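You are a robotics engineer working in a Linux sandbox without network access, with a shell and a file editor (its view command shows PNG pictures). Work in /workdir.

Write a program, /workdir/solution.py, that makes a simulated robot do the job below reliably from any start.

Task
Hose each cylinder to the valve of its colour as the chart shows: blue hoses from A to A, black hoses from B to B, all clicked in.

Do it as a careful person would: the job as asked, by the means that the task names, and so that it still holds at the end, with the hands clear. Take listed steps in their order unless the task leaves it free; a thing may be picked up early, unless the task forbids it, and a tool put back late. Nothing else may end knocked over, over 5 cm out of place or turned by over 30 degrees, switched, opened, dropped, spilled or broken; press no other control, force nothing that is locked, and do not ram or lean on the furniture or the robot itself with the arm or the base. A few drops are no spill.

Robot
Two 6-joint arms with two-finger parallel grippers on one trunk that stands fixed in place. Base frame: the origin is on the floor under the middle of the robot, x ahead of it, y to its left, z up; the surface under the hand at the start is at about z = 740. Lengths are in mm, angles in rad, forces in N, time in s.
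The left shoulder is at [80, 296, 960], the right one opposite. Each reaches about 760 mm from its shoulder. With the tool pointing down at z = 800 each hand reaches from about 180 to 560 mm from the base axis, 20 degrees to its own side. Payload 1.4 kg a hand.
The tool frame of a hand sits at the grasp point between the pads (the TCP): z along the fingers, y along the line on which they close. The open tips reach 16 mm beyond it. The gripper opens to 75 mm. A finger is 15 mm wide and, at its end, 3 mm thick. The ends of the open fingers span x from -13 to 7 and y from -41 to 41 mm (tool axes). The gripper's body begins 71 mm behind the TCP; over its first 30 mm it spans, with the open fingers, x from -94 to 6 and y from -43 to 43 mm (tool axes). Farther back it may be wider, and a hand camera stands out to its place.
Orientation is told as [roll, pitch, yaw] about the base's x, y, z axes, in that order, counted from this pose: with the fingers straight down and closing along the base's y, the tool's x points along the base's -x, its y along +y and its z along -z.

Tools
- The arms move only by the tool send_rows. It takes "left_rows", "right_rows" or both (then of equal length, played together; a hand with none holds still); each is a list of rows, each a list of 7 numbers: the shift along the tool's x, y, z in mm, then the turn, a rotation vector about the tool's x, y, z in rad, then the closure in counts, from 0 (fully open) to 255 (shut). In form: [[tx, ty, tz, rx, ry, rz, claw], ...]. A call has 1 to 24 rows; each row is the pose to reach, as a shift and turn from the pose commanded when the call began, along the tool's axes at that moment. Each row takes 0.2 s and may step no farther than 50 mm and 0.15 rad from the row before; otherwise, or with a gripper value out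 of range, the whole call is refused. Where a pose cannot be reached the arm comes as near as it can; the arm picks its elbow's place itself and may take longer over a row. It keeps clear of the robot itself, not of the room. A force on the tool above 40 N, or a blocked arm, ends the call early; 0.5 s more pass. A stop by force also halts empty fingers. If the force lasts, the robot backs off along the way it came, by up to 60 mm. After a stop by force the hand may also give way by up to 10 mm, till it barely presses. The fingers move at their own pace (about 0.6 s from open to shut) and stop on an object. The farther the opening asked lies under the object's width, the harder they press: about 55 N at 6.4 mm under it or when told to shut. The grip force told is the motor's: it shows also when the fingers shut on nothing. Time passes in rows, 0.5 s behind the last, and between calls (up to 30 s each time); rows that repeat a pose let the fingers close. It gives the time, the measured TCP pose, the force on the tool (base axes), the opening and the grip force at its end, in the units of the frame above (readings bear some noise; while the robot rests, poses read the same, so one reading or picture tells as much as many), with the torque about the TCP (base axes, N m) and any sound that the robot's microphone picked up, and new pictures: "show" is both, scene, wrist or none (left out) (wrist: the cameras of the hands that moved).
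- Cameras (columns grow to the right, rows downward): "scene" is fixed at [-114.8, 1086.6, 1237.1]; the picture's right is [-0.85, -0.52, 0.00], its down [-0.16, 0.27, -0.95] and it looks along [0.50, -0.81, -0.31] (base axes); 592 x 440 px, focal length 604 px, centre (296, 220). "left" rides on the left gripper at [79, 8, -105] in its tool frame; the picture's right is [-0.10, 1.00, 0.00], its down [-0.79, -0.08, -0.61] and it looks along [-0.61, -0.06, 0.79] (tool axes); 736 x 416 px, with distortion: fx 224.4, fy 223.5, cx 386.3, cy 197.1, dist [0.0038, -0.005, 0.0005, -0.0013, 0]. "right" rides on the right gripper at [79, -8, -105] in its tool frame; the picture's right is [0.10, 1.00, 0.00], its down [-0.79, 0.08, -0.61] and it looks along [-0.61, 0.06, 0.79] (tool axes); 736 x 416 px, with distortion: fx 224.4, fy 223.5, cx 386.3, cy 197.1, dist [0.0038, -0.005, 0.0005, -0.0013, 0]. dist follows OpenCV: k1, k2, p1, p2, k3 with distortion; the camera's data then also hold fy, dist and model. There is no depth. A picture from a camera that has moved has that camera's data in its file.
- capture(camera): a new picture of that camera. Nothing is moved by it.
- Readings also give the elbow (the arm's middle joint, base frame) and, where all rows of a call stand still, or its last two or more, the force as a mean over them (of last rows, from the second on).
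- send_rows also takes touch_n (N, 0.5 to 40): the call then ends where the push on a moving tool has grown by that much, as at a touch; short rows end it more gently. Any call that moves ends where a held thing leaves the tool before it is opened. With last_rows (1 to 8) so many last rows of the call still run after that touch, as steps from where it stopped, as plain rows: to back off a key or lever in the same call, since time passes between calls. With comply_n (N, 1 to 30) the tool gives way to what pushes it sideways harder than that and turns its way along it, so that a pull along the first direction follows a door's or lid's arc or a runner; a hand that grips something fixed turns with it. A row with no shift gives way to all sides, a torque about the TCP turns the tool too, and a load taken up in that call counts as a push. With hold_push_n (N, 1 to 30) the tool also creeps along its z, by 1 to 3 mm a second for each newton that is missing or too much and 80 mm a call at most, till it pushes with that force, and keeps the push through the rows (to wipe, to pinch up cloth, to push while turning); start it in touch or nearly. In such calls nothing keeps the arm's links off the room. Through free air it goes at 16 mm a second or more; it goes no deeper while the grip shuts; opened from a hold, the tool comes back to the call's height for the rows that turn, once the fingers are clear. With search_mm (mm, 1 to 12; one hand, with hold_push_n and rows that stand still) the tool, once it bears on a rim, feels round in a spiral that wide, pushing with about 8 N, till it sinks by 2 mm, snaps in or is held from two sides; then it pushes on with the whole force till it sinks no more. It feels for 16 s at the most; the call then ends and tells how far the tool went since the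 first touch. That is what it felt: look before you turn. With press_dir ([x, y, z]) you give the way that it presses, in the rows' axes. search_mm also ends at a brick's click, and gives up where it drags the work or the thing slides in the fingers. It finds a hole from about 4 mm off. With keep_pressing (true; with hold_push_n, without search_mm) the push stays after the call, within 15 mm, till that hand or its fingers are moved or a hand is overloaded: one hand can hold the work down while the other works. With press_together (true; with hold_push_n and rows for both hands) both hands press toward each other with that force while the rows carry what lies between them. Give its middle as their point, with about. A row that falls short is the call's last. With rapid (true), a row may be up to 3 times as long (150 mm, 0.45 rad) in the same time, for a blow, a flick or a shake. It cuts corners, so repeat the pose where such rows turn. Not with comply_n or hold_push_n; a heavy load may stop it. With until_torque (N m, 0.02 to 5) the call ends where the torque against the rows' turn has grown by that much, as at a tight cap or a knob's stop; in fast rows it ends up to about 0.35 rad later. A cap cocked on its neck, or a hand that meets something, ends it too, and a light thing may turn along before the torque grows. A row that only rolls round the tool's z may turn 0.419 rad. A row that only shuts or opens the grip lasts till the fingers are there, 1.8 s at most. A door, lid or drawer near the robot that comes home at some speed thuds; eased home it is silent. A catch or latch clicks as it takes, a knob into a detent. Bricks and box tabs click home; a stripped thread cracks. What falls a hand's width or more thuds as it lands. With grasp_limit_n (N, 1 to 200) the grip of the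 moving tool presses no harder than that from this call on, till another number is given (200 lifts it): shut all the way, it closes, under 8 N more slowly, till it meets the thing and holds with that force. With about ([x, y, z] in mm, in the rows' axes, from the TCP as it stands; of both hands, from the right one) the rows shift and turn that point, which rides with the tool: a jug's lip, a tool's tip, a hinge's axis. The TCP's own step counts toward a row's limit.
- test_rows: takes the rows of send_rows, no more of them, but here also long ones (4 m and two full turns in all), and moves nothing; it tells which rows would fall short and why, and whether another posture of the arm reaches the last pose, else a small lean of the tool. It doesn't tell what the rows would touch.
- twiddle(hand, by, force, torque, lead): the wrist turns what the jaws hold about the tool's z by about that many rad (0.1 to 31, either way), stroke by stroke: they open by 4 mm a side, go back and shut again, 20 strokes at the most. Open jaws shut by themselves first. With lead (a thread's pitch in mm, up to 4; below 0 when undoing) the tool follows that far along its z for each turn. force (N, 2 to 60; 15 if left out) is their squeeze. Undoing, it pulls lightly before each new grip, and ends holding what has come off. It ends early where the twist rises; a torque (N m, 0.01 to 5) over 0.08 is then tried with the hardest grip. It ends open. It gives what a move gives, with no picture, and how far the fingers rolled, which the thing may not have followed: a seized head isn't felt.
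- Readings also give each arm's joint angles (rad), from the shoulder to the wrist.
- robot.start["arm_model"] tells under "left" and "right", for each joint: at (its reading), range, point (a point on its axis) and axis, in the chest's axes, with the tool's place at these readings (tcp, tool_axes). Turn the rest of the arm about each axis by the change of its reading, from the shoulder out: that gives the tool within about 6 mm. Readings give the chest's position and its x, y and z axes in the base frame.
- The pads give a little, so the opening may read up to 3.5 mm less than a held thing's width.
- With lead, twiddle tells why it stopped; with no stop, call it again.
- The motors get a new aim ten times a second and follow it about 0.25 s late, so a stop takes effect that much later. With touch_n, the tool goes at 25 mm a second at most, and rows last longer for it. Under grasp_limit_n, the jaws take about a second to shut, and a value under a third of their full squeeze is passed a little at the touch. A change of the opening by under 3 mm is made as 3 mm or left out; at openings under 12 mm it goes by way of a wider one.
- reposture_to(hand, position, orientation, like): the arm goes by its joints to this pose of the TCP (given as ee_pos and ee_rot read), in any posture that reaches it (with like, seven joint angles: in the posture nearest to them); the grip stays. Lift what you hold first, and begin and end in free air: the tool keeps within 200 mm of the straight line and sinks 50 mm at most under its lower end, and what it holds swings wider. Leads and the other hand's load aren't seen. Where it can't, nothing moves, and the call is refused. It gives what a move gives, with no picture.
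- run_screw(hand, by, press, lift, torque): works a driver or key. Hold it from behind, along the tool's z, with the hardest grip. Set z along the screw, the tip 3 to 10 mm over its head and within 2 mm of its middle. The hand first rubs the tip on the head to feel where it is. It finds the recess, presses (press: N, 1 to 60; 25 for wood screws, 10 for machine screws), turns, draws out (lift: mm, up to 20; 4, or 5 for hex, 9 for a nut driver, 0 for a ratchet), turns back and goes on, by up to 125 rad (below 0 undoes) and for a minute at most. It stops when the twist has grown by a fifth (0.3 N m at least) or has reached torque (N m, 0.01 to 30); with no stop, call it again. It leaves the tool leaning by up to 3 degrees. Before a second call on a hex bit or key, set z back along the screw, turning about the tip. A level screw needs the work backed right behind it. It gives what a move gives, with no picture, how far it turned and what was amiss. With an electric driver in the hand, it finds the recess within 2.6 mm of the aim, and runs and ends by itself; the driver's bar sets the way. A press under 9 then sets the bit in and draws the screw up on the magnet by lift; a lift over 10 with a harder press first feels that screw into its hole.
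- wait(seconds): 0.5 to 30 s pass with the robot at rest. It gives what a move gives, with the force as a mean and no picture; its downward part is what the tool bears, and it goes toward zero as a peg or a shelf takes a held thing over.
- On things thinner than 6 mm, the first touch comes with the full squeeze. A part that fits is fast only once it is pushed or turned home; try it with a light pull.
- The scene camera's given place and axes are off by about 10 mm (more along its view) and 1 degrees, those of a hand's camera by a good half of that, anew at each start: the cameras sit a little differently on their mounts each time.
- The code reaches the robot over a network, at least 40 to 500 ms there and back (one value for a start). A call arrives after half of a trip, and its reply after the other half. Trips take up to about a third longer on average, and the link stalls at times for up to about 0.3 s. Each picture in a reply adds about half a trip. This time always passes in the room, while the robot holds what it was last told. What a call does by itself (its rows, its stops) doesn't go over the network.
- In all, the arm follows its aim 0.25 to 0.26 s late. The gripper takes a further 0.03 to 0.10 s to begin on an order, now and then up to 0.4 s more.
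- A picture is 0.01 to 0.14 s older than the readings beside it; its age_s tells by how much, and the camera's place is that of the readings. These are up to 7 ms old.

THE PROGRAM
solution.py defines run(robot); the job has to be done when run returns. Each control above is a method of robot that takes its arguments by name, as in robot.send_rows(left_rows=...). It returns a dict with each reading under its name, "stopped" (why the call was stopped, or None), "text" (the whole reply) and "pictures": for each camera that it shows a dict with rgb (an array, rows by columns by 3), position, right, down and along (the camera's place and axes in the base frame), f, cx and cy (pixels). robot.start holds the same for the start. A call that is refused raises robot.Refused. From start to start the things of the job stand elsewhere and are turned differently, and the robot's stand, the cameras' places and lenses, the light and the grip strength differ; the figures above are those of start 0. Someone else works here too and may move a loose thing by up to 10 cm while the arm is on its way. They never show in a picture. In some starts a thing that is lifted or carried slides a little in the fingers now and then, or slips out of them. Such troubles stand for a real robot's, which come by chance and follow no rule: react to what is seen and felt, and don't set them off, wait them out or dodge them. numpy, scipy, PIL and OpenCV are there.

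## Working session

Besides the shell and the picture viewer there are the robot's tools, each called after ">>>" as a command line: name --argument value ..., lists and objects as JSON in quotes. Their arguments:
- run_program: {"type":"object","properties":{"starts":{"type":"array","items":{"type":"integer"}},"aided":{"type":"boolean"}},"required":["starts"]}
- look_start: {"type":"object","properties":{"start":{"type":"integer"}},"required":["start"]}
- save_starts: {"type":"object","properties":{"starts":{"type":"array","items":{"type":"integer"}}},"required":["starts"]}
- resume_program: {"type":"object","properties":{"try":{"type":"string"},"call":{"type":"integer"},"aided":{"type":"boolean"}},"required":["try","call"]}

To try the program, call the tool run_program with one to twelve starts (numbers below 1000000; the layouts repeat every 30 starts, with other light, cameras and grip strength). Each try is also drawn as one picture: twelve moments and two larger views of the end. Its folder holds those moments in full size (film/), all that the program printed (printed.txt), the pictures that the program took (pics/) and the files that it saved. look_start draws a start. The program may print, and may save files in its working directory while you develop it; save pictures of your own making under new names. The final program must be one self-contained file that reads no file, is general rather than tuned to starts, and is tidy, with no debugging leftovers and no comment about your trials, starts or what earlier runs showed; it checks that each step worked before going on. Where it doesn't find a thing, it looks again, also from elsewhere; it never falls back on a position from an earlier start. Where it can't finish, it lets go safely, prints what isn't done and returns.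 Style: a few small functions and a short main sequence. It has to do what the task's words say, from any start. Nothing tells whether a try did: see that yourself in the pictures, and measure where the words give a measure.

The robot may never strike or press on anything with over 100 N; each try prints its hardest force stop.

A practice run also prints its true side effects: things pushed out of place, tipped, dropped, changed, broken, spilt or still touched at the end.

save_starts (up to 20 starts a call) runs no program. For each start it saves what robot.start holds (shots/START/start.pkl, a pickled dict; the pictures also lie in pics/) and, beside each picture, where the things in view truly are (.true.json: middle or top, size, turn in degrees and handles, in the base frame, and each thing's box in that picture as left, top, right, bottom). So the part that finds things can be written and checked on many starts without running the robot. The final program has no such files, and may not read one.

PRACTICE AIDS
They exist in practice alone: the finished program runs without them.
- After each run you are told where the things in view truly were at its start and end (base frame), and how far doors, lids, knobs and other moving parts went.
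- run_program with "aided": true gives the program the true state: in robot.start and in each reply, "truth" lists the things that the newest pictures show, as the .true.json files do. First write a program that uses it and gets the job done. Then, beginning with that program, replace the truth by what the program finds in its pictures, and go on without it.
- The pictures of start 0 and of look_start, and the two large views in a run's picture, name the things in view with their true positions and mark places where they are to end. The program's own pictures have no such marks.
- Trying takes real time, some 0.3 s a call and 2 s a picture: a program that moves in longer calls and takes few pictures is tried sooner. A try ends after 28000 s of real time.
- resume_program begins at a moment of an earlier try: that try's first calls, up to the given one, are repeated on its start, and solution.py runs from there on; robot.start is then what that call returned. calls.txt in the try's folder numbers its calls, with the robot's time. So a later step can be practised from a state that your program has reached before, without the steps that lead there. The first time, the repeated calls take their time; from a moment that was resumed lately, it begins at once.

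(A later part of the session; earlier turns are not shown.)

```bash
cd /workdir/dev; ls; wc -l *.py ../solution.py; cat all.sh; cat x_lim.py
```

```text
a_geom.py
all.sh
b_kin.py
base.py
build.sh
c_arm.py
cam.py
coll.pkl
d_plate.py
e1.py
e10.py
e11.py
e12.py
e13.py
e14.py
e15.py
e16.py
e17.py
e18.py
e19.py
e2.py
e20.py
e21.py
e22.py
e23.py
e24.py
e25.py
e26.py
e27.py
e28.py
e29.py
e3.py
e30.py
e31.py
e32.py
e33.py
e4.py
e5.py
e6.py
e7.py
e8.py
e9.py
e_plugs.py
e_probe.py
e_res.py
ed.py
ev.py
f_fetch.py
g_take.py
h0.py
h_insert.py
i_main.py
model.py
n.sh
obs.pkl
old_fetch.txt
old_insert.txt
old_plugs.py
p1.py
p2.py
p3.py
p4.py
p5.py
restore.py
ring0.py
t1.py
t10.py
t11.py
t12.py
t13.py
t14.py
t15.py
t16.py
t17.py
t18.py
t19.py
t2.py
t20.py
t21.py
t22.py
t23.py
t24.py
t25.py
t26.py
t27.py
t3.py
t30.py
t31.py
t32.py
t33.py
t34.py
t35.py
t36.py
t37.py
t38.py
t39.py
t4.py
t40.py
t41.py
t42.py
t43.py
t44.py
t45.py
t46.py
t47.py
t48.py
t49.py
t5.py
t50.py
t51.py
t52.py
t53.py
t54.py
t55.py
t56.py
t57.py
t58.py
t59.py
t6.py
t60.py
t61.py
t62.py
t63.py
t64.py
t65.py
t66.py
t67.py
t68.py
t69.py
t7.py
t70.py
t71.py
t72.py
t73.py
t74.py
t75.py
t76.py
t77.py
t78.py
t79.py
t8.py
t80.py
t81.py
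t82.py
t83.py
t84.py
t85.py
t86.py
t87.py
t88.py
t89.py
t9.py
t90.py
t91.py
t92.py
t93.py
t94.py
t95.py
t96.py
t97.py
view.py
x_help.py
x_lim.py
x_rep.py
x_state.py
z_dev.py
   148 a_geom.py
    47 b_kin.py
   109 base.py
   214 c_arm.py
    28 cam.py
   226 d_plate.py
    72 e1.py
    28 e10.py
    20 e11.py
    49 e12.py
    14 e13.py
    19 e14.py
    28 e15.py
    25 e16.py
    29 e17.py
    32 e18.py
    16 e19.py
    39 e2.py
    14 e20.py
    34 e21.py
    26 e22.py
    15 e23.py
    16 e24.py
    19 e25.py
    24 e26.py
    16 e27.py
    17 e28.py
    19 e29.py
    27 e3.py
    16 e30.py
     9 e31.py
    18 e32.py
    22 e33.py
    19 e4.py
    16 e5.py
    30 e6.py
    68 e7.py
    19 e8.py
    51 e9.py
   141 e_plugs.py
    24 e_probe.py
     5 e_res.py
     6 ed.py
    33 ev.py
   231 f_fetch.py
   100 g_take.py
    22 h0.py
   285 h_insert.py
    94 i_main.py
     1 model.py
    79 old_plugs.py
   285 p1.py
    64 p2.py
    12 p3.py
    10 p4.py
     3 p5.py
    33 restore.py
    60 ring0.py
    17 t1.py
    11 t10.py
    13 t11.py
    19 t12.py
    26 t13.py
    12 t14.py
    22 t15.py
    16 t16.py
    16 t17.py
    44 t18.py
    28 t19.py
    25 t2.py
    16 t20.py
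    31 t21.py
    19 t22.py
    13 t23.py
     5 t24.py
    11 t25.py
    15 t26.py
     9 t27.py
    43 t3.py
    19 t30.py
    20 t31.py
    22 t32.py
    19 t33.py
    12 t34.py
    18 t35.py
     7 t36.py
    11 t37.py
    22 t38.py
    18 t39.py
    15 t4.py
    19 t40.py
    25 t41.py
    33 t42.py
     9 t43.py
    15 t44.py
     9 t45.py
    21 t46.py
    14 t47.py
    25 t48.py
    14 t49.py
    38 t5.py
    22 t50.py
    18 t51.py
    22 t52.py
    11 t53.py
    18 t54.py
    27 t55.py
    10 t56.py
    30 t57.py
    15 t58.py
    24 t59.py
    14 t6.py
     9 t60.py
    24 t61.py
    30 t62.py
    11 t63.py
    23 t64.py
    23 t65.py
    29 t66.py
    20 t67.py
    37 t68.py
    21 t69.py
    22 t7.py
    16 t70.py
    20 t71.py
    11 t72.py
    14 t73.py
    32 t74.py
    14 t75.py
    22 t76.py
    25 t77.py
    25 t78.py
    21 t79.py
    33 t8.py
    37 t80.py
    20 t81.py
    22 t82.py
    14 t83.py
    37 t84.py
    18 t85.py
    17 t86.py
     9 t87.py
    28 t88.py
    21 t89.py
    20 t9.py
    24 t90.py
    14 t91.py
    29 t92.py
    23 t93.py
    31 t94.py
    30 t95.py
    20 t96.py
    15 t97.py
    29 view.py
    12 x_help.py
     1 x_lim.py
    27 x_rep.py
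    14 x_state.py
    35 z_dev.py
  1535 ../solution.py
  6717 total
#!/bin/bash
cd /workdir/dev; ./build.sh a_geom.py b_kin.py c_arm.py d_plate.py e_plugs.py f_fetch.py g_take.py h_insert.py i_main.py x_help.py "$@"
TLIMIT=1700
```

```bash
cd /workdir/dev; cat a_geom.py b_kin.py c_arm.py
```

```text
import re
from contextlib import suppress
from itertools import permutations

import cv2
import numpy as np
from scipy.spatial.transform import Rotation

UP = np.array([0.0, 0.0, 1.0])
DOWN = np.diag([-1.0, 1.0, -1.0, 1.0])


# ---------------------------------------------------------------- geometry

def unit(v):
    v = np.asarray(v, float)
    return v / np.maximum(np.linalg.norm(v, axis=-1, keepdims=True), 1e-9)


def norm(v):
    return np.linalg.norm(v, axis=-1)


def wrap(angle):
    return (angle + np.pi) % (2 * np.pi) - np.pi


def pose(R=np.eye(3), p=(0, 0, 0)):
    """Homogeneous transform(s) from rotation matrices and positions."""
    R, p = np.asarray(R, float), np.asarray(p, float)
    T = np.zeros(np.broadcast_shapes(R.shape[:-2], p.shape[:-1]) + (4, 4))
    T[..., :3, :3], T[..., :3, 3], T[..., 3, 3] = R, p, 1
    return T


def shift(*p):
    return pose(p=p if len(p) == 3 else p[0])


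def turn(axis, angle):
    """Rotation(s) about the x, y or z axis (0, 1, 2)."""
    angle = np.asarray(angle, float)
    T = pose(p=np.zeros(angle.shape + (3,)))
    i, j = (axis + 1) % 3, (axis + 2) % 3
    T[..., i, i] = T[..., j, j] = np.cos(angle)
    T[..., j, i], T[..., i, j] = np.sin(angle), -np.sin(angle)
    return T


def twist(v):
    """Transform from a shift v[:3] and a rotation vector v[3:]."""
    return pose(cv2.Rodrigues(np.array(v[3:6], float))[0], v[:3])


def untwist(T):
    return np.r_[T[:3, 3], Rotation.from_matrix(T[:3, :3]).as_rotvec()]


def inv(T):
    return np.linalg.inv(T)


def apply(T, points):
    return np.asarray(points, float) @ np.swapaxes(T[..., :3, :3], -1, -2) + (
        T[..., None, :3, 3] if T.ndim > 2 else T[:3, 3])


def aim(p, yaw=0.0, lean=0.0):
    """Tool at p, its camera behind it as seen along yaw, the fingers leaning forward by lean."""
    return shift(p) @ turn(2, yaw) @ turn(1, -np.asarray(lean)) @ DOWN


def between(A, B, step=40.0, angle=0.12):
    """Poses on the straight way from A (left out) to B."""
    d = untwist(inv(A) @ B)
    n = int(max(norm(d[:3]) / step, norm(d[3:]) / angle)) + 1
    return [A @ twist(d * k / n) for k in range(1, n + 1)]


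def choices(*values):
    """All combinations of the values, as one array for each."""
    return [g.ravel() for g in np.meshgrid(*values)]


def fit(residual, x, rounds=6, soft=2.0, eps=1e-4):
    """Robust Gauss-Newton; the residuals are in standard deviations."""
    x = np.array(x, float)
    for _ in range(rounds):
        r = residual(x)
        J = np.stack([(residual(x + eps * e) - r) / eps for e in np.eye(len(x))], 1)
        w = np.ones(len(r))
        for _ in range(4):
            d = np.linalg.lstsq(J * w[:, None], -r * w, rcond=None)[0]
            w = (1 + ((r + J @ d) / soft) ** 2) ** -0.5
        x += d
        if np.abs(J @ d).max() < 0.02:
            break
    return x


class View:
    """A picture and the pose T of its camera."""

    def __init__(self, picture, T):
        self.rgb, self.T = picture["rgb"].astype(np.float32), T
        self.K = np.array([[picture["f"], 0, picture["cx"] - 0.5],
                           [0, picture.get("fy", picture["f"]), picture["cy"] - 0.5], [0, 0, 1]])
        self.dist = np.array(picture.get("dist", np.zeros(5)), float)
        self.size = np.array(self.rgb.shape[1::-1])

    def pixel(self, c):
        """Pixels of points given in the camera's axes."""
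        x, y = np.moveaxis(c[..., :2] / np.maximum(c[..., 2:], 1e-3), -1, 0)
        r2 = np.minimum(x * x + y * y, 5.0)
        k1, k2, p1, p2, k3 = self.dist
        g = 1 + r2 * (k1 + r2 * (k2 + r2 * k3))
        u = x * g + 2 * p1 * x * y + p2 * (r2 + 2 * x * x)
        v = y * g + 2 * p2 * x * y + p1 * (r2 + 2 * y * y)
        return np.stack([u, v], -1) * np.diag(self.K)[:2] + self.K[:2, 2]

    def project(self, points, T=None):
        return self.pixel(apply(inv(self.T if T is None else T), points))

    def inside(self, px, rim=0):
        return ((px >= rim) & (px <= self.size - 1 - rim)).all(-1)

    def rays(self, px):
        n = cv2.undistortPoints(np.array(px, float).reshape(-1, 1, 2), self.K, self.dist)[:, 0]
        return unit(np.c_[n, np.ones(len(n))] @ self.T[:3, :3].T)

    def hit(self, px, z):
        d = self.rays(px)
        return self.T[:3, 3] + d * (z - self.T[2, 3]) / d[:, 2:]

    def sample(self, points, image=None):
        return sample(self.rgb if image is None else image, self.project(points))


def blur(image, sigma):
    return cv2.GaussianBlur(image, (0, 0), sigma)


def sample(image, px):
    """Bilinear values of an image at an array of pixels; zero outside it."""
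    flat = np.clip(px, -9, 9999).reshape(-1, 2).astype(np.float32)
    grid = np.resize(flat, (-(-len(flat) // 1024), 1024, 2))
    out = cv2.remap(image, grid, None, cv2.INTER_LINEAR).reshape((-1,) + image.shape[2:])
    return out[:len(flat)].reshape(px.shape[:-1] + image.shape[2:])


# ---------------------------------------------------------------- kinematics

SHOULDER_OUT, UPPER_ARM, FOREARM, WRIST = 20.0, 264.0, 252.24, 74.0
FLANGE = shift(-44.0, 0, -166.3) @ DOWN
STIFFNESS = np.array([80, 80, 80, 10, 10, 10]) * 1000.0  # of the joints, N mm per rad
LIMITS = np.array([[-2.5, 2.5], [-1.53, 2.05], [-1.5, 1.24], [-2.86, 0.2], [-1.53, 1.53], [-2.05, 2.05]])


def frames(base, q):
    """Frames at the shoulder, the elbow, the two wrist joints and the tool."""
    q = np.moveaxis(np.asarray(q, float), -1, 0)
    shoulder = shift(base) @ turn(2, q[0]) @ shift(SHOULDER_OUT, 0, 0) @ turn(1, q[1])
    elbow = shoulder @ shift(0, 0, UPPER_ARM) @ turn(1, q[2])
    wrist = elbow @ shift(FOREARM, 0, 0) @ turn(1, q[3])
    hand = wrist @ shift(0, 0, -WRIST) @ turn(0, q[4]) @ turn(2, q[5])
    return shoulder, elbow, wrist, hand, hand @ FLANGE


def joints(base, T):
    """Joint angles for tool pose(s); the farther out of reach, the more the elbow comes out beyond its limit."""
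    hand = shift(-base) @ T @ inv(FLANGE)
    heading = np.arctan2(hand[..., 1, 3], hand[..., 0, 3])
    M = turn(2, -heading) @ hand
    pitch = np.arctan2(M[..., 0, 2], M[..., 2, 2])
    r = M[..., 0, 3] - SHOULDER_OUT + WRIST * np.sin(pitch)
    z = M[..., 2, 3] + WRIST * np.cos(pitch)
    stretch = (r * r + z * z - UPPER_ARM ** 2 - FOREARM ** 2) / (2 * UPPER_ARM * FOREARM)
    bend = np.arccos(np.clip(stretch, -1, 1))
    lift = np.arctan2(r, z) - np.arctan2(FOREARM * np.sin(bend), UPPER_ARM + FOREARM * np.cos(bend))
    elbow = bend - np.pi / 2
    return np.stack([heading, lift, elbow - 2 * np.maximum(stretch - 1, 0), pitch - lift - elbow,
                     -np.arcsin(np.clip(M[..., 1, 2], -1, 1)), np.arctan2(M[..., 1, 0], M[..., 1, 1])], -1)


def shaken(q, strokes):
    """Joint angles that swing about q, less and less, and end there: that shakes the friction out.

    A straight arm would read the swings as a great force, so it swings less."""
    swings = np.linspace(0.010, 0.003, strokes) * (-1) ** np.arange(strokes)
    return q + np.r_[swings, 0][:, None] * np.clip((q[2] + np.pi / 2) / 0.6, 0.3, 1)


def slack(q):
    """How far the joint nearest to a limit is from it."""
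    return np.minimum(q - LIMITS[:, 0], LIMITS[:, 1] - q).min(-1)


# Balls (x, y, z, radius) that cover an arm, in the frames of the elbow, the wrist and the tool.
ELBOW_BALLS = np.array([[115, 0, 0, 48], [185, 0, 0, 48]])
WRIST_BALLS = np.array([[0, 0, 0, 48], [0, 0, -70, 35], [36, 0, -70, 35], [73, 0, -70, 35]])
TOOL_BALLS = np.array([[-44, 0, -166, 35], [-44, 0, -120, 38], [-75, 30, -85, 20], [-75, -30, -85, 20],
                       [-15, 30, -85, 20], [-15, -30, -85, 20], [-85, 40, -62, 8], [-85, -40, -62, 8],
                       [-20, 0, -35, 26], [0, 0, 0, 14], [45, 0, -122, 10], [90, 0, -116, 18]])
RADII = np.r_[ELBOW_BALLS, WRIST_BALLS, TOOL_BALLS][:, 3]


class Box:
    """An obstacle between two corners, which are given in the frame T."""

    def __init__(self, low, high, T=np.eye(4)):
        self.low, self.high, self.into = low, high, inv(T)

    def gap(self, points):
        c = apply(self.into, points)
        return norm(c - np.clip(c, self.low, self.high))


TRUNK = [Box([-500, -500, 700], [157, 500, 930]), Box([20, 250, 900], [125, 345, 1010]), Box([20, -345, 900], [125, -250, 1010])]


class Mishap(Exception):
    """A step did not work."""


class Arm:
    """One arm; poses are true ones, as far as the calibration knows them."""

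    def __init__(self, robot, side):
        self.robot, self.side, self.other = robot, side, None
        self.sign = 1 if side == "left" else -1
        self.base = np.array(robot.start["arm_model"][side]["point"][0]) * [1, 1, 0] + robot.start["chest position"]
        self.error = np.zeros(12)  # six joint offsets, then the camera's shift and turn on its mount
        self.claw, self.grip = 0, None
        self.note(robot.start)
        self.command = self.read
        picture = robot.start["pictures"][side]
        axes = Rotation.from_matrix(np.transpose([picture[k] for k in ("right", "down", "along")]))
        self.mount = inv(self.read) @ pose(axes.as_matrix(), picture["position"])

    def note(self, reply):
        self.reply = reply
        axes = Rotation.from_euler("xyz", reply[self.side + "_ee_rot"]).as_matrix()
        self.read = pose(axes, reply[self.side + "_ee_pos"]) @ DOWN
        self.q = joints(self.base, self.read)
        self.width = reply[self.side + "_grip_width"]
        self.force = np.array(reply[self.side + "_wrist_force"])

    def tool_at(self, q, error=None):
        error = self.error if error is None else error
        return frames(self.base, q + error[:6])[-1]

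    def eye(self, error=None):
        """The camera's pose in the tool frame."""
        return twist((self.error if error is None else error)[6:]) @ self.mount

    @property
    def tool(self):
        return self.tool_at(self.q)

    def joints_for(self, T):
        return joints(self.base, T) - self.error[:6]

    def as_read(self, T):
        return frames(self.base, np.clip(self.joints_for(T), *LIMITS.T))[-1]

    def aims(self, T, tip, force):
        """What the soft joints have to be told so that they hold pose(s) T while the tip exerts a force."""
        q = self.joints_for(T)
        work = (self.tool_at(q[..., None, :] + 1e-4 * np.eye(7, 6)) @ tip)[..., :3, 3] @ force
        return q + (work[..., :6] - work[..., 6:]) / 1e-4 / STIFFNESS

    def heading(self, p):
        return np.arctan2(p[1] - self.base[1], p[0] - self.base[0])

    def balls(self, T):
        elbow, wrist = frames(self.base, np.clip(joints(self.base, T), *LIMITS.T))[1:3]
        return np.concatenate([apply(elbow, ELBOW_BALLS[:, :3]), apply(wrist, WRIST_BALLS[:, :3]), apply(T, TOOL_BALLS[:, :3])], -2)

    def room(self, T, boxes=(), other=None):
        """Millimetres left at pose(s) T to the other arm, the trunk and the boxes; a joint limit counts alike."""
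        mine, theirs = self.balls(T), self.other.balls(self.other.tool if other is None else other)
        gaps = [(norm(mine[..., None, :] - theirs) - RADII).min(-1)]
        gaps += [box.gap(mine) for box in (*TRUNK, *boxes)]
        return np.minimum((np.min(gaps, 0) - RADII).min(-1), 200 * slack(self.joints_for(T)))

    def view(self):
        return View(self.robot.capture(camera=self.side)["pictures"][self.side], self.tool @ self.eye())

    def line(self, *goals, step=40.0, angle=0.12):
        poses = [self.command]
        for T in goals:
            poses += between(poses[-1], self.as_read(T), step, angle)
        return poses[1:] + poses[-1:]

    def move(self, *goals, step=40.0):
        """Straight moves through the goals."""
        drive({self: self.line(*goals, step=step)})

    def arc(self, stops):
        """Poses through the stops along which all joints turn evenly."""
        q = np.clip(self.joints_for(np.array(stops)), *LIMITS.T)
        return self.tool_at(np.concatenate([np.linspace(a, b, int(abs(b - a).max() * 150) + 2) for a, b in zip(q, q[1:])]))

    def stay(self):
        """A move that is cut short leaves the commanded pose in doubt; this sets it to what the arm reads."""
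        position, orientation, like = (self.reply[self.side + name] for name in ("_ee_pos", "_ee_rot", "_joint angles"))
        self.command = self.read
        with suppress(self.robot.Refused):
            self.robot.reposture_to(hand=self.side, position=position, orientation=orientation, like=like)
            dbg('  stay', self.side) #dbg

    def travel(self, goal, boxes, step=35.0):
        """Goes to a far pose, over the top where the direct way has too little room."""
        start, best = self.tool, None
        enough = min(25, *self.room(np.array([start, goal]), boxes) - 3)
        for a, b in ((0, 0), (50, 0), (0, 50), (50, 50), (110, 50), (50, 110), (110, 110), (170, 110), (110, 170)):
            path = self.arc([start, shift(0, 0, a) @ start, shift(0, 0, b) @ goal, goal])
            room = min(self.room(path[::4], boxes).min(), enough)
            if best is None or room > best[0]:
                best = room, path
        if best[0] < enough: dbg('TIGHT travel', self.side, best[0], enough)
        poses = [self.command]
        for T in self.as_read(best[1]):
            d = untwist(inv(poses[-1]) @ T)
            if norm(d[:3]) > step or norm(d[3:]) > step / 300:
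                poses.append(T)
        drive({self: poses[1:] + [self.as_read(goal)] * 2})

    def best_of(self, poses, cost, boxes, least=10):
        """Index of the cheapest pose that has room, or None; each row of poses has to have room as a whole."""
        room = self.room(poses, boxes).reshape(len(poses), -1).min(1)
        cost = np.where(room > least, cost - np.minimum(room, least + 25), np.inf)
        return cost.argmin() if np.isfinite(cost.min()) else None

    def near(self, T, boxes, least=15):
        """The pose nearest to T that has room."""
        x, y, z, lean, roll = choices(*[(0, -30, 30, -60, 60, -100, 100)] * 2, (0, -25, 25, -50, 50), (0, -0.2, 0.2), (0, -0.2, 0.2))
        poses = shift(np.c_[x, y, z]) @ T @ turn(1, lean) @ turn(0, roll)
        best = self.best_of(poses, 2 * norm(np.c_[x, y, z, 200 * lean, 250 * roll]), boxes, least)
        if best is None:
            raise Mishap("the " + self.side + " hand has no room where it has to go")
        return poses[best]

    def settle(self, goal, within=0.7, tries=4):
        """Takes out what the soft joints leave between the goal and the tool."""
        for _ in range(tries):
            miss = untwist(inv(self.tool) @ goal)
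            if norm(miss[:3]) < within and norm(miss[3:]) < 0.02:
                break
            target = self.command @ twist(miss)
            drive({self: [target] * 2})

    def creep(self, goal):
        """Goes in short steps; where something holds the hand back, it gives way again. Tells whether it got there."""
        steps = len(between(self.command, self.as_read(goal), 11, 0.11))
        way = np.linspace(joints(self.base, self.command), joints(self.base, self.as_read(goal)), steps + 1)
        poses = frames(self.base, way)[-1]
        lags = [] #dbg
        for last, T in zip(poses, poses[1:]):
            drive({self: [T]})
            lags.append('%.0f/%.0f' % (norm((self.read - T)[:3, 3]), self.force[2])) #dbg
            if norm((self.read - T)[:3, 3]) > 20 or self.force[2] < -7.5:
                drive({self: [last]})
                dbg('  held', self.side, *lags)
                return False
        if max(int(l.split('/')[0]) for l in lags) > 11: dbg('  crept', self.side, *lags)
        return True

    def open(self, width):
        self.claw = int(np.clip(round(255 * (1 - width / 75)), 0, 255))
        drive({self: [self.command] * 2})


def drive(plan, pressing=False):
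    """Plays each arm's poses, as the readings count them."""
    plan = {arm: [T for A, B in zip([arm.command, *poses], poses) for T in between(A, B, 48, 0.145)]
            for arm, poses in plan.items()}
    length, arm = max(map(len, plan.values())), next(iter(plan))
    robot, both = arm.robot, (arm, arm.other)
    for start in range(0, length, 24):
        part = {arm: [poses[k * len(poses) // length] for k in range(start, min(start + 24, length))]
                for arm, poses in plan.items()}
        rows = {arm.side + "_rows": [[*map(float, untwist(inv(arm.command) @ T)), arm.claw] for T in poses]
                for arm, poses in part.items()}
        try:
            reply = robot.send_rows(**rows)
        except robot.Refused as refusal:
            raise Mishap("a move was refused: " + str(refusal))
        cut = reply["stopped"] or "out of reach" in reply["text"]
        for arm in both:
            arm.note(reply)
            if reply["stopped"] or cut and arm in part:
                arm.stay()
            elif arm in part:
                arm.command = part[arm][-1]
        for arm in both:
            if arm.grip and arm.width < 9:
                arm.grip = None
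                raise Mishap("a plug slipped out of the " + arm.side + " hand")
        if reply["stopped"] and not pressing:
            raise Mishap("a move was stopped: " + reply["stopped"])
        if cut:
            return


def make_arms(robot):
    left, right = Arm(robot, "left"), Arm(robot, "right")
    left.other, right.other = right, left
    return left, right
```

```bash
cd /workdir/dev; cat d_plate.py e_plugs.py
```

```text
# ---------------------------------------------------------------- the plate and the calibration

# Ports in the plate's frame (x away from the robot, y to its left, z = 0 on the white tops):
# for each of three rows valve A, valve B, cylinder A, cylinder B.
PORTS = np.array([[x, y, 0.0] for x in (-56, 0, 56) for y in (119, 67, -21, -116)])
PORT_IS_A = np.arange(12) % 2 == 0
PATCHES = np.array([[[x, y, 0.0] for x in (-56, 0, 56)] for y in (93, -68)])  # colours of the valves, of the cylinders
TABLE_Z, PORT_HEIGHT = 740.0, 38.0
CHART_HALF, CHART_LEAN = 212.0, np.radians(27)


def plane(half, step):
    g = np.arange(-int(half / step), int(half / step) + 1) * step
    return np.stack([*np.meshgrid(g, g, indexing="ij"), np.zeros((len(g), len(g)))], -1)


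def ring_response(red, step):
    """Correlation of a top view with a port's ring on its white ground."""
    r = norm(plane(11.5, step))
    mask = (r <= 11.5).astype(np.float32)
    ring = np.clip((r - 8.5) / max(step, 1.0) + 0.5, 0, 1)
    ring = (ring - ring[r <= 11.5].mean()) * mask

    def smear(image, kernel):
        return cv2.filter2D(image, -1, kernel.astype(np.float32), borderType=cv2.BORDER_REPLICATE)
    spread = smear(red * red, mask) - smear(red, mask) ** 2 / mask.sum()
    return smear(red, ring / np.linalg.norm(ring)) / np.sqrt(np.maximum(spread, 0) + 144 * mask.sum())


def rim_response(red, step):
    """How well the edges of a top view follow the rim of a port's ring, even where glare leaves it faint."""
    slopes, grid = np.gradient(blur(red, 1.0)), plane(11.5, step)
    strength = cv2.dilate(np.hypot(*slopes), np.ones((7, 7))) + 0.6
    rim = np.exp(-4 * (norm(grid) - 8.25) ** 2)
    return sum(cv2.filter2D(slope / strength, -1, rim * unit(grid)[..., i] / rim.sum()) for i, slope in enumerate(slopes))


def spot_ports(view):
    """Pairs ports with rings of the picture, knowing only that the plate lies crosswise on the table."""
    grid = plane(330, 1.0) + [450, 30, TABLE_Z + PORT_HEIGHT]
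    top = view.sample(grid)
    score = ring_response(top[..., 0], 1.0)
    peaks = (score == cv2.dilate(score, np.ones((15, 15)))) & (score > 0.6)
    colour = cv2.blur(top, (11, 11))[peaks]
    found, model = grid[peaks] @ [1, 1j, 0], PORTS @ [1, 1j, 0]
    unlike = PORT_IS_A[:, None] != (colour[:, 2] > 1.5 * colour[:, 0] + 10)
    pairs = np.argwhere(~unlike)
    best, best_gaps = 0, np.full((12, 1), 99)
    for a, i in pairs:
        for b, j in pairs[pairs[:, 0] > a]:
            k = (found[j] - found[i]) / (model[b] - model[a])
            if 0.8 < abs(k) < 1.25 and abs(np.angle(k)) < 0.7:
                gaps = abs((found[i] + k * (model - model[a]))[:, None] - found) + 99 * unlike
                votes = np.maximum(0, 1 - (gaps.min(1) / 10) ** 2).sum()
                if votes > best:
                    best, best_gaps = votes, gaps
    ports = np.flatnonzero(best_gaps.min(1) < 10)
    return ports, view.project(grid[peaks][best_gaps.argmin(1)[ports]]) if len(ports) else None


def trace_ports(view, T, reach=4.0, step=0.4, half_hidden=None):
    """Exact pixels of the free ports, sought near where a camera at T (plate frame) would see them."""
    patch, k = plane(11.5 + reach, step), int(reach / step)
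    ports, pixels = [], []
    for i, port in enumerate(PORTS):
        px = view.project(patch + port, T)
        if unit(T[:3, 3] - port)[2] < 0.2 or not view.inside(px).all():
            continue
        red = sample(view.rgb[..., 0], px)
        white, n = np.percentile(red, 75), len(patch) // 2
        s = rim_response(red, step) if i == half_hidden else ring_response(np.clip(red, 0.45 * white, white), step)
        s = s[n - k:n + k + 1, n - k:n + k + 1]
        a, b = np.unravel_index(s.argmax(), s.shape)
        if s[a, b] > (0.45 if i == half_hidden else 0.8) and 0 < min(a, b) and max(a, b) < 2 * k:
            off = [peak_offset(*s[a - 1:a + 2, b]) + a - k, peak_offset(*s[a, b - 1:b + 2]) + b - k, 0]
            ports.append(i)
            pixels.append(view.project(port + step * np.array(off), T))
    return np.array(ports, int), np.array(pixels).reshape(-1, 2)


def peak_offset(a, b, c):
    return (c - a) / (2 * (2 * b - a - c) + 1e-9)


def camera_from_ports(view, T, ports, pixels, mm=20.0, rad=0.1):
    """The camera's pose (plate frame) that fits the pixels, within about mm and rad of T."""
    def residual(x):
        return np.r_[(view.project(PORTS[ports], T @ twist(x)) - pixels).ravel() / 0.12, x[:3] / mm, x[3:] / rad]
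    return T @ twist(fit(residual, np.zeros(6)))


def arch(hose, sway=0.0):
    """Points of a hose that joins two ports, in the plate's frame; its top may be swayed sideways."""
    a, b = PORTS[list(hose)]
    t = np.linspace(0.08, np.pi - 0.08, 32)[:, None]
    top = (222 - 0.4 * norm(a - b)) * UP + sway * np.sin(t) * unit(np.cross(UP, a - b))
    return (a + b) / 2 + np.cos(t) * (a - b) / 2 + top * np.sin(t) ** 0.7


class Plate:
    def __init__(self, arms):
        self.arms, self.sightings, self.colours, self.hoses = arms, [], [], []
        self.place = np.array([450.0, 30.0, TABLE_Z + PORT_HEIGHT, 0.0])
        self.chart = shift(160, 0, -PORT_HEIGHT) @ turn(1, CHART_LEAN)

    @property
    def T(self):
        return shift(self.place[:3]) @ turn(2, self.place[3])

    @property
    def solid(self):
        """Boxes round the table, the blocks on the plate and the chart behind it."""
        return [Box([-230, -900, -99], [900, 900, -PORT_HEIGHT], self.T), Box([-76, -150, -40], [76, 185, 0], self.T),
                Box([-8, -CHART_HALF - 12, 0], [200, CHART_HALF + 12, 330], self.T @ self.chart)]

    @property
    def boxes(self):
        """The same, and boxes round the hoses that are plugged in."""
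        return self.solid + [Box(arch(hose).min(0) - 12, arch(hose).max(0) + [12, 12, 0], self.T) for hose in self.hoses]

    def find_chart(self):
        """Places the chart where its foot and its sides stand out bright."""
        x, y, yaw = choices(np.arange(150, 261, 6), np.arange(-160, 161, 10), np.arange(-3, 4) * 0.05)
        charts = shift(np.c_[x, y, 0 * x - PORT_HEIGHT]) @ turn(2, yaw) @ turn(1, CHART_LEAN)
        rims = [[[0, y, inward] for y in range(-190, 191, 38)] + [[0, s * (CHART_HALF - inward), z] for s in (-1, 1) for z in range(15, 160, 36)]
                for inward in (7, -7)]
        contrast = -x / 50
        for _, _, T, view in self.sightings:
            c = np.array([apply(inv(T) @ charts, rim) for rim in rims])
            inner, outer = sample(np.log(blur(view.rgb[..., 0], 2) + 10), view.pixel(c))
            contrast += (np.clip(inner - outer, -0.5, 0.8) * in_the_open(c).all(0)).sum(-1)
        self.chart = charts[contrast.argmax()]
        dbg('chart', self.chart[:3, 3], np.degrees(yaw[contrast.argmax()]), contrast.max())

    def sight(self, arm, view):
        """Finds the plate in a picture; keeps the camera's pose for the calibration, and the blocks' colours."""
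        T = inv(self.T) @ view.T
        known = sum(s[0] is arm for s in self.sightings) > 2
        ports, pixels = trace_ports(view, T, 9.0, 0.6) if known else spot_ports(view)
        for _ in range(3):
            if len(ports) < (5 if known else 7) or len(set(ports // 4)) < (2 if known else 3):
                return False
            T = camera_from_ports(view, T, ports, pixels, 200, 0.5)
            ports, pixels = trace_ports(view, T)
        self.sightings.append((arm, arm.q, T, view))
        rgb = sample(blur(view.rgb, 1.0), view.project(PATCHES, T)) + 5
        self.colours.append(np.where(in_the_open(apply(inv(T), PATCHES))[..., None], unit(rgb), np.nan))
        self.calibrate()
        return True

    def wanted(self):
        """The hoses of the chart, each as its port on a valve and its port on the cylinder of the same colour."""
        valves, cylinders = np.nanmedian(self.colours, 0)
        dbg('colours', valves.round(2).tolist(), cylinders.round(2).tolist())
        rows = min(permutations(range(3)), key=lambda rows: norm(valves - cylinders[list(rows)]).sum())
        if not norm(valves - cylinders[list(rows)]).max() < 0.25:
            raise Mishap("the colours of the valves and the cylinders could not be matched")
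        return [(4 * valve + b, 4 * cylinder + 2 + b) for valve, cylinder in enumerate(rows) for b in (0, 1)]

    def calibrate(self):
        """Fits the plate's place, the joints' offsets and the cameras' mounts to all sightings."""
        spread = np.r_[0.02, 0.015, 0.02, 0.04, 0.03, 0.05, 6, 6, 6, 0.01, 0.01, 0.01]

        def residual(x):
            out = [[(x[2] - TABLE_Z - PORT_HEIGHT) / 0.5]]
            for arm, error in zip(self.arms, x[4:].reshape(2, 12)):
                out.append(error / spread)
                mine = [s for s in self.sightings if s[0] is arm]
                if mine:
                    seen = shift(x[:3]) @ turn(2, x[3]) @ np.array([s[2] for s in mine])
                    D = inv(seen) @ arm.tool_at(np.array([s[1] for s in mine]), error) @ arm.eye(error)
                    out += [D[:, :3, 3].ravel() / 0.8, D[:, [2, 0, 1], [1, 2, 0]].ravel() / 0.0035]
            return np.concatenate(out)
        x = fit(residual, np.r_[self.place, self.arms[0].error, self.arms[1].error])
        self.place, self.arms[0].error, self.arms[1].error = x[:4], x[4:16], x[16:]
        self.rms=np.sqrt(np.mean(residual(x)**2)) #dbg


def park(arm, plate):
    goal = aim([250, arm.sign * 440, 960], arm.sign * 0.4)
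    if norm(arm.tool[:3, 3] - goal[:3, 3]) > 40:
        arm.travel(goal, plate.boxes)


def learn_plate(arms):
    """Each hand looks at the plate from many sides: that places the plate and calibrates the arm."""
    plate = Plate(arms)
    for arm in arms:
        park(arm, plate)
    for arm in arms:
        s = arm.sign
        for p, yaw, lean in (([370, s * 100, 960], 0, 0), ([400, s * 150, 950], -s * 0.5, 0.1), ([350, s * 40, 940], 0, 0.2),
                             ([300, s * 100, 990], 0, 0), ([450, s * 100, 990], 0, 0.1)):
            arm.travel(aim(p, yaw, lean), plate.boxes)
            if plate.sight(arm, arm.view()):
                break
        else:
            raise Mishap("the " + arm.side + " hand did not see the plate")
        for yaw, lean in ((-1.5, 0.3), (-0.6, 0.45), (0.2, 0.3), (1.0, -0.5), (1.5, -0.6), (-0.9, -0.3), (-1.6, 0.8),
                          (-1.0, 0.9), (-0.5, 0.9), (0, 0.9), (-0.7, 1.1)):
            T = over_plate(arm, plate, s * yaw, lean)
            if T is not None:
                arm.travel(T, plate.boxes)
                plate.sight(arm, arm.view())
        park(arm, plate)
    plate.find_chart()
    return plate


def over_plate(arm, plate, yaw, lean):
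    """A reachable pose of this yaw and lean whose camera has the ports in the open part of its picture."""
    spots = np.stack(np.meshgrid(np.arange(-220, 80, 20), np.arange(-260, 261, 20), [100, 130, 160, 200]), -1)
    T = aim(apply(plate.T, spots.reshape(-1, 3)), yaw, lean)
    eye = inv(plate.T) @ T @ arm.eye()
    c = apply(inv(eye), PORTS)
    seen = (in_the_open(c) & (eye[:, 2:3, 3] > 0.35 * norm(c))).sum(1)
    score = np.where(arm.room(T, plate.boxes) > 30, seen - norm(c).mean(1) / 50, -99)
    return T[score.argmax()] if score.max() > 2 else None


def in_the_open(c):
    """Whether points (camera axes) show in the part of a hand's picture that the gripper leaves free."""
    x, y = c[..., 0] / np.maximum(c[..., 2], 1), c[..., 1] / np.maximum(c[..., 2], 1)
    return (c[..., 2] > 40) & (abs(x) < 1.35) & (y > -0.75) & (y < np.maximum(-0.2, (abs(x) - 0.65) * 0.9))


# ---------------------------------------------------------------- seeing plugs

# A plug is a frame at the tip of its nipple whose x points out of the plug; its parts end at these x.
SHOULDER, HEXAGON, COLLAR = -10.0, -30.0, -38.0
TUBE, METAL, MAT = range(3)


def ramp(x, low, high):
    return np.clip((x - low) / (high - low), 0, 1).astype(np.float32)


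def materials(view, colour):
    """Per pixel, how much it looks like hose of this colour, like metal and like the green mat."""
    log = np.log(blur(view.rgb, 0.6) + 4)
    tint = log - log[..., 1:2]
    green = (abs(tint.sum(-1) + 0.55) < 0.33) & (tint.max(-1) < 0.12) & (log[..., 1] > 3.4)
    if green.sum() < 2000:
        return np.zeros_like(log)
    usual = np.median(tint[green], 0)
    tint, bright = tint - usual, log[..., 1] - np.percentile(log[..., 1][green], 60)
    mat = 1 - ramp(norm(tint) / -usual.sum(), 0.15, 0.56)
    blue, light = ramp(tint[..., 2] - tint[..., 0], 0.3, 0.9), ramp(bright + tint[..., 0], -0.25, 0.15)
    black = (1 - mat) * (1 - blue) * (1 - light)
    return np.dstack([blue if colour == "blue" else black, (1 - mat) * (1 - blue) * light, mat])


def plug_at(x, y, heading, tilt):
    """Plug(s) that touch the table, with the tip at x, y, pointing toward heading and tilted from upright."""
    z = TABLE_Z + np.maximum(2.4 * np.sin(tilt), 6.8 * np.sin(tilt) - 10 * np.cos(tilt))
    return shift(np.stack(np.broadcast_arrays(x, y, z), -1)) @ turn(2, heading) @ turn(1, np.pi / 2 - np.asarray(tilt))


def beside(view, maps, plugs, along, across):
    """The materials seen so far along the plugs and so far across them."""
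    tip, axis = plugs[..., None, :3, 3], plugs[..., None, :3, 0]
    side = unit(np.cross(axis, tip - view.T[:3, 3]))
    return sample(maps, view.project(tip + np.reshape(along, (-1, 1)) * axis + np.reshape(across, (-1, 1)) * side))


def likeness(view, maps, plugs, standing):
    """From 0 to 1: metal on the hexagon, hose behind it and the bare mat beside them; standing metal mirrors the mat."""
    def mean(along, across):
        return beside(view, maps, plugs, *np.meshgrid(along, across)).mean(-2).T
    hexagon, collar = mean([-13, -20, -27], [-4, 0, 4]), mean([-34], [-3, 0, 3])
    hose, by_hose = mean([-42, -49, -56], [0]), mean([-44, -54], [-8, 8])
    by_hexagon, ahead = mean([-15, -25], [-11, 11]), mean([-3], [-7, 7])
    tube = (collar[TUBE] + hose[TUBE]) / 2 - 0.8 * by_hose[TUBE]
    metal = (hexagon[METAL] + 1 - hexagon[MAT]) / 2 - 0.5 * (by_hexagon[METAL] + collar[METAL] + hexagon[TUBE])
    if standing:
        metal = 1 - 0.6 * hexagon[TUBE] - 0.5 * (by_hexagon[METAL] + collar[METAL])
    bare = (by_hose[MAT] + by_hexagon[MAT] + ahead[MAT]) / 3
    return np.cbrt(np.maximum(tube, 0) * np.maximum(metal, 0) * bare)


def outline(eye, rays, plug, shape=np.zeros(5)):
    """For each ray: whether it meets the plug, whether that is on the metal, and how far along and across it passes.

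    The shape holds the hose's bend, and by how much hose, hexagon and the metal's rear end seem to be wider."""
    axis, back = plug[:3, 0], eye - plug[:3, 3]
    side, cos = unit(np.cross(axis, rays)), rays @ axis
    u = (back @ axis - cos * (rays @ back)) / (1 - cos ** 2)
    v = side @ back - side @ plug[:3, 1:3] @ shape[:2] * (np.minimum(u - COLLAR, 0) / 40) ** 2
    soft = 3.2 * norm(back) / 224

    def slant(radius):
        return np.sqrt(np.maximum(radius ** 2 - v ** 2, 0)) * cos / np.sqrt(1 - cos ** 2)

    def cover(radius, rear, front, grow):
        h = abs(slant(radius))
        return np.prod(np.clip((np.array([radius - abs(v), u - rear + h, front + h - u]) + grow) / soft + 0.5, 0, 1), 0)
    parts = [cover(3, -999, SHOULDER, shape[2]), cover(5.5, COLLAR, SHOULDER, shape[2]),
             cover(7, HEXAGON, SHOULDER, shape[3]), cover(2.5, HEXAGON, -1.5, shape[3])]
    return np.max(parts, 0), np.clip((u - slant(6) - HEXAGON + shape[4]) / soft + 0.5, 0, 1), u, v


def refine_plug(views, maps, plug, prior, hose=30):
    """Fits a plug to its pictures; prior(plug) adds what else is known of it, in standard deviations."""
    pixels = []
    for view, image in zip(views, maps):
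        ends = view.project(apply(plug, [[5, 0, 0], [COLLAR - hose, 0, 0]]))
        low, high = np.clip([ends.min(0) - 25, ends.max(0) + 25], 0, view.size - 1).astype(int)
        px = np.mgrid[low[0]:high[0] + 1, low[1]:high[1] + 1].reshape(2, -1).T
        rays, seen = view.rays(px), image[px[:, 1], px[:, 0]]
        u, v = outline(view.T[:3, 3], rays, plug)[2:]
        wide = np.where(u > COLLAR - 3, 11, 7.5)
        clear = np.minimum(*(beside(view, image, plug, u, s * wide)[:, MAT] for s in (-1, 1))) > 0.7
        near = (u < 4) & (u > COLLAR - hose) & (abs(v) < wide)
        edge, joint = near & clear & ((u < HEXAGON - 4) | (plug[2, 0] > -0.5)), (abs(u - HEXAGON) < 6) & (abs(v) < 4)
        pixels.append((view.T[:3, 3], rays[near], seen[near], edge[near], joint[near]))

    def moved(x):
        return plug @ shift(HEXAGON, 0, 0) @ twist([*x[:3], 0, x[3] / 30, x[4] / 30]) @ shift(-HEXAGON, 0, 0)

    def residual(x):
        out = [prior(moved(x)), x / [8, 8, 8, 8, 8, 3, 3, 0.5, 0.5, 0.1]]
        for eye, rays, seen, edge, joint in pixels:
            whole, metal = outline(eye, rays, moved(x), x[5:])[:2]
            weight = norm(eye - plug[:3, 3]) / 224
            out += [(whole - 1 + seen[:, MAT])[edge] * weight, (metal - 1 + seen[:, TUBE])[joint] * weight]
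        return np.concatenate(out).astype(float)
    return moved(fit(residual, np.zeros(10), 8, eps=0.1))


def find_plugs(views, maps, centre, half, least, tilts=(np.pi / 2,), headings=(0, 2 * np.pi)):
    """Plugs on the table within half of centre, lying or at one of the tilts; the likeliest first, with scores."""
    soft = [blur(image, 0.8) for image in maps]
    spots, found = plane(half, 2.0).reshape(-1, 3) + [*centre[:2], 0], []
    for tilt in tilts:
        out, _, height = apply(plug_at(0, 0, 0, tilt), [-34, 0, 0])
        at = spots + height * UP
        at = at[sample(soft[0], views[0].project(at))[:, TUBE] > 0.5]
        for heading in np.arange(*headings, 0.2 / np.sin(tilt)) if len(at) else ():
            plugs = plug_at(at[:, 0] - out * np.cos(heading), at[:, 1] - out * np.sin(heading), heading, tilt)
            scores = np.mean([likeness(view, image, plugs, tilt < 1) for view, image in zip(views, soft)], 0)
            found += zip(scores[scores > least].tolist(), plugs[scores > least])
    kept = []
    for score, plug in sorted(found, key=lambda f: -f[0]):
        if all(norm((apply(inv(other) @ plug, [-30, 0, 0]) + [30, 0, 0]) / [26, 11, 11]) > 1 for _, other in kept):
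            kept.append((score, plug))
    return kept


def flat_on_table(plug):
    return [(plug[2, 3] - TABLE_Z - 6.8) / 0.1, plug[2, 0] / 0.005]


def outline_fits(view, plug, side, width):
    """How well the edges of a held plug fit the picture, for quarter millimetres up to 10 mm along it and 4 mm across."""
    u, v = np.mgrid[-50:11.1:0.25, -12:12.1:0.25]
    strip = np.log(blur(view.sample(plug[:3, 3] + u[..., None] * plug[:3, 0] + v[..., None] * side), 1.0) + 25)
    u, v, fits = u[40:-40, 16:-16], abs(v[40:-40, 16:-16]), 0
    rim, ridge = (7.5, 4) if width > 12.6 else (6.75, 0)  # held by two corners, or by two flats
    crosswise = [(-1.25, -1.25, 0, 1.5), (-9.5, -9.5, 3, 7), (-30.5, -30.5, 0, 5), (-38, -38, 3, 5.5)]
    lengthwise = [(-8.5, -2, 2.25, 2.25), (-16, -10, rim, rim), (-13, -10, ridge, ridge), (-29, -22, ridge, ridge), (-37, -31, 5.5, 5.5)]
    for axis, lines in enumerate((crosswise, lengthwise)):
        edges = np.tanh(norm(np.gradient(strip, axis=axis)) / 0.1)
        template = np.float32(sum((a <= u) & (u <= b) & (c <= v) & (v <= d) for a, b, c, d in lines))
        fits += cv2.matchTemplate(edges - blur(edges, 6), template / template.sum(), cv2.TM_CCORR)
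    return fits
```

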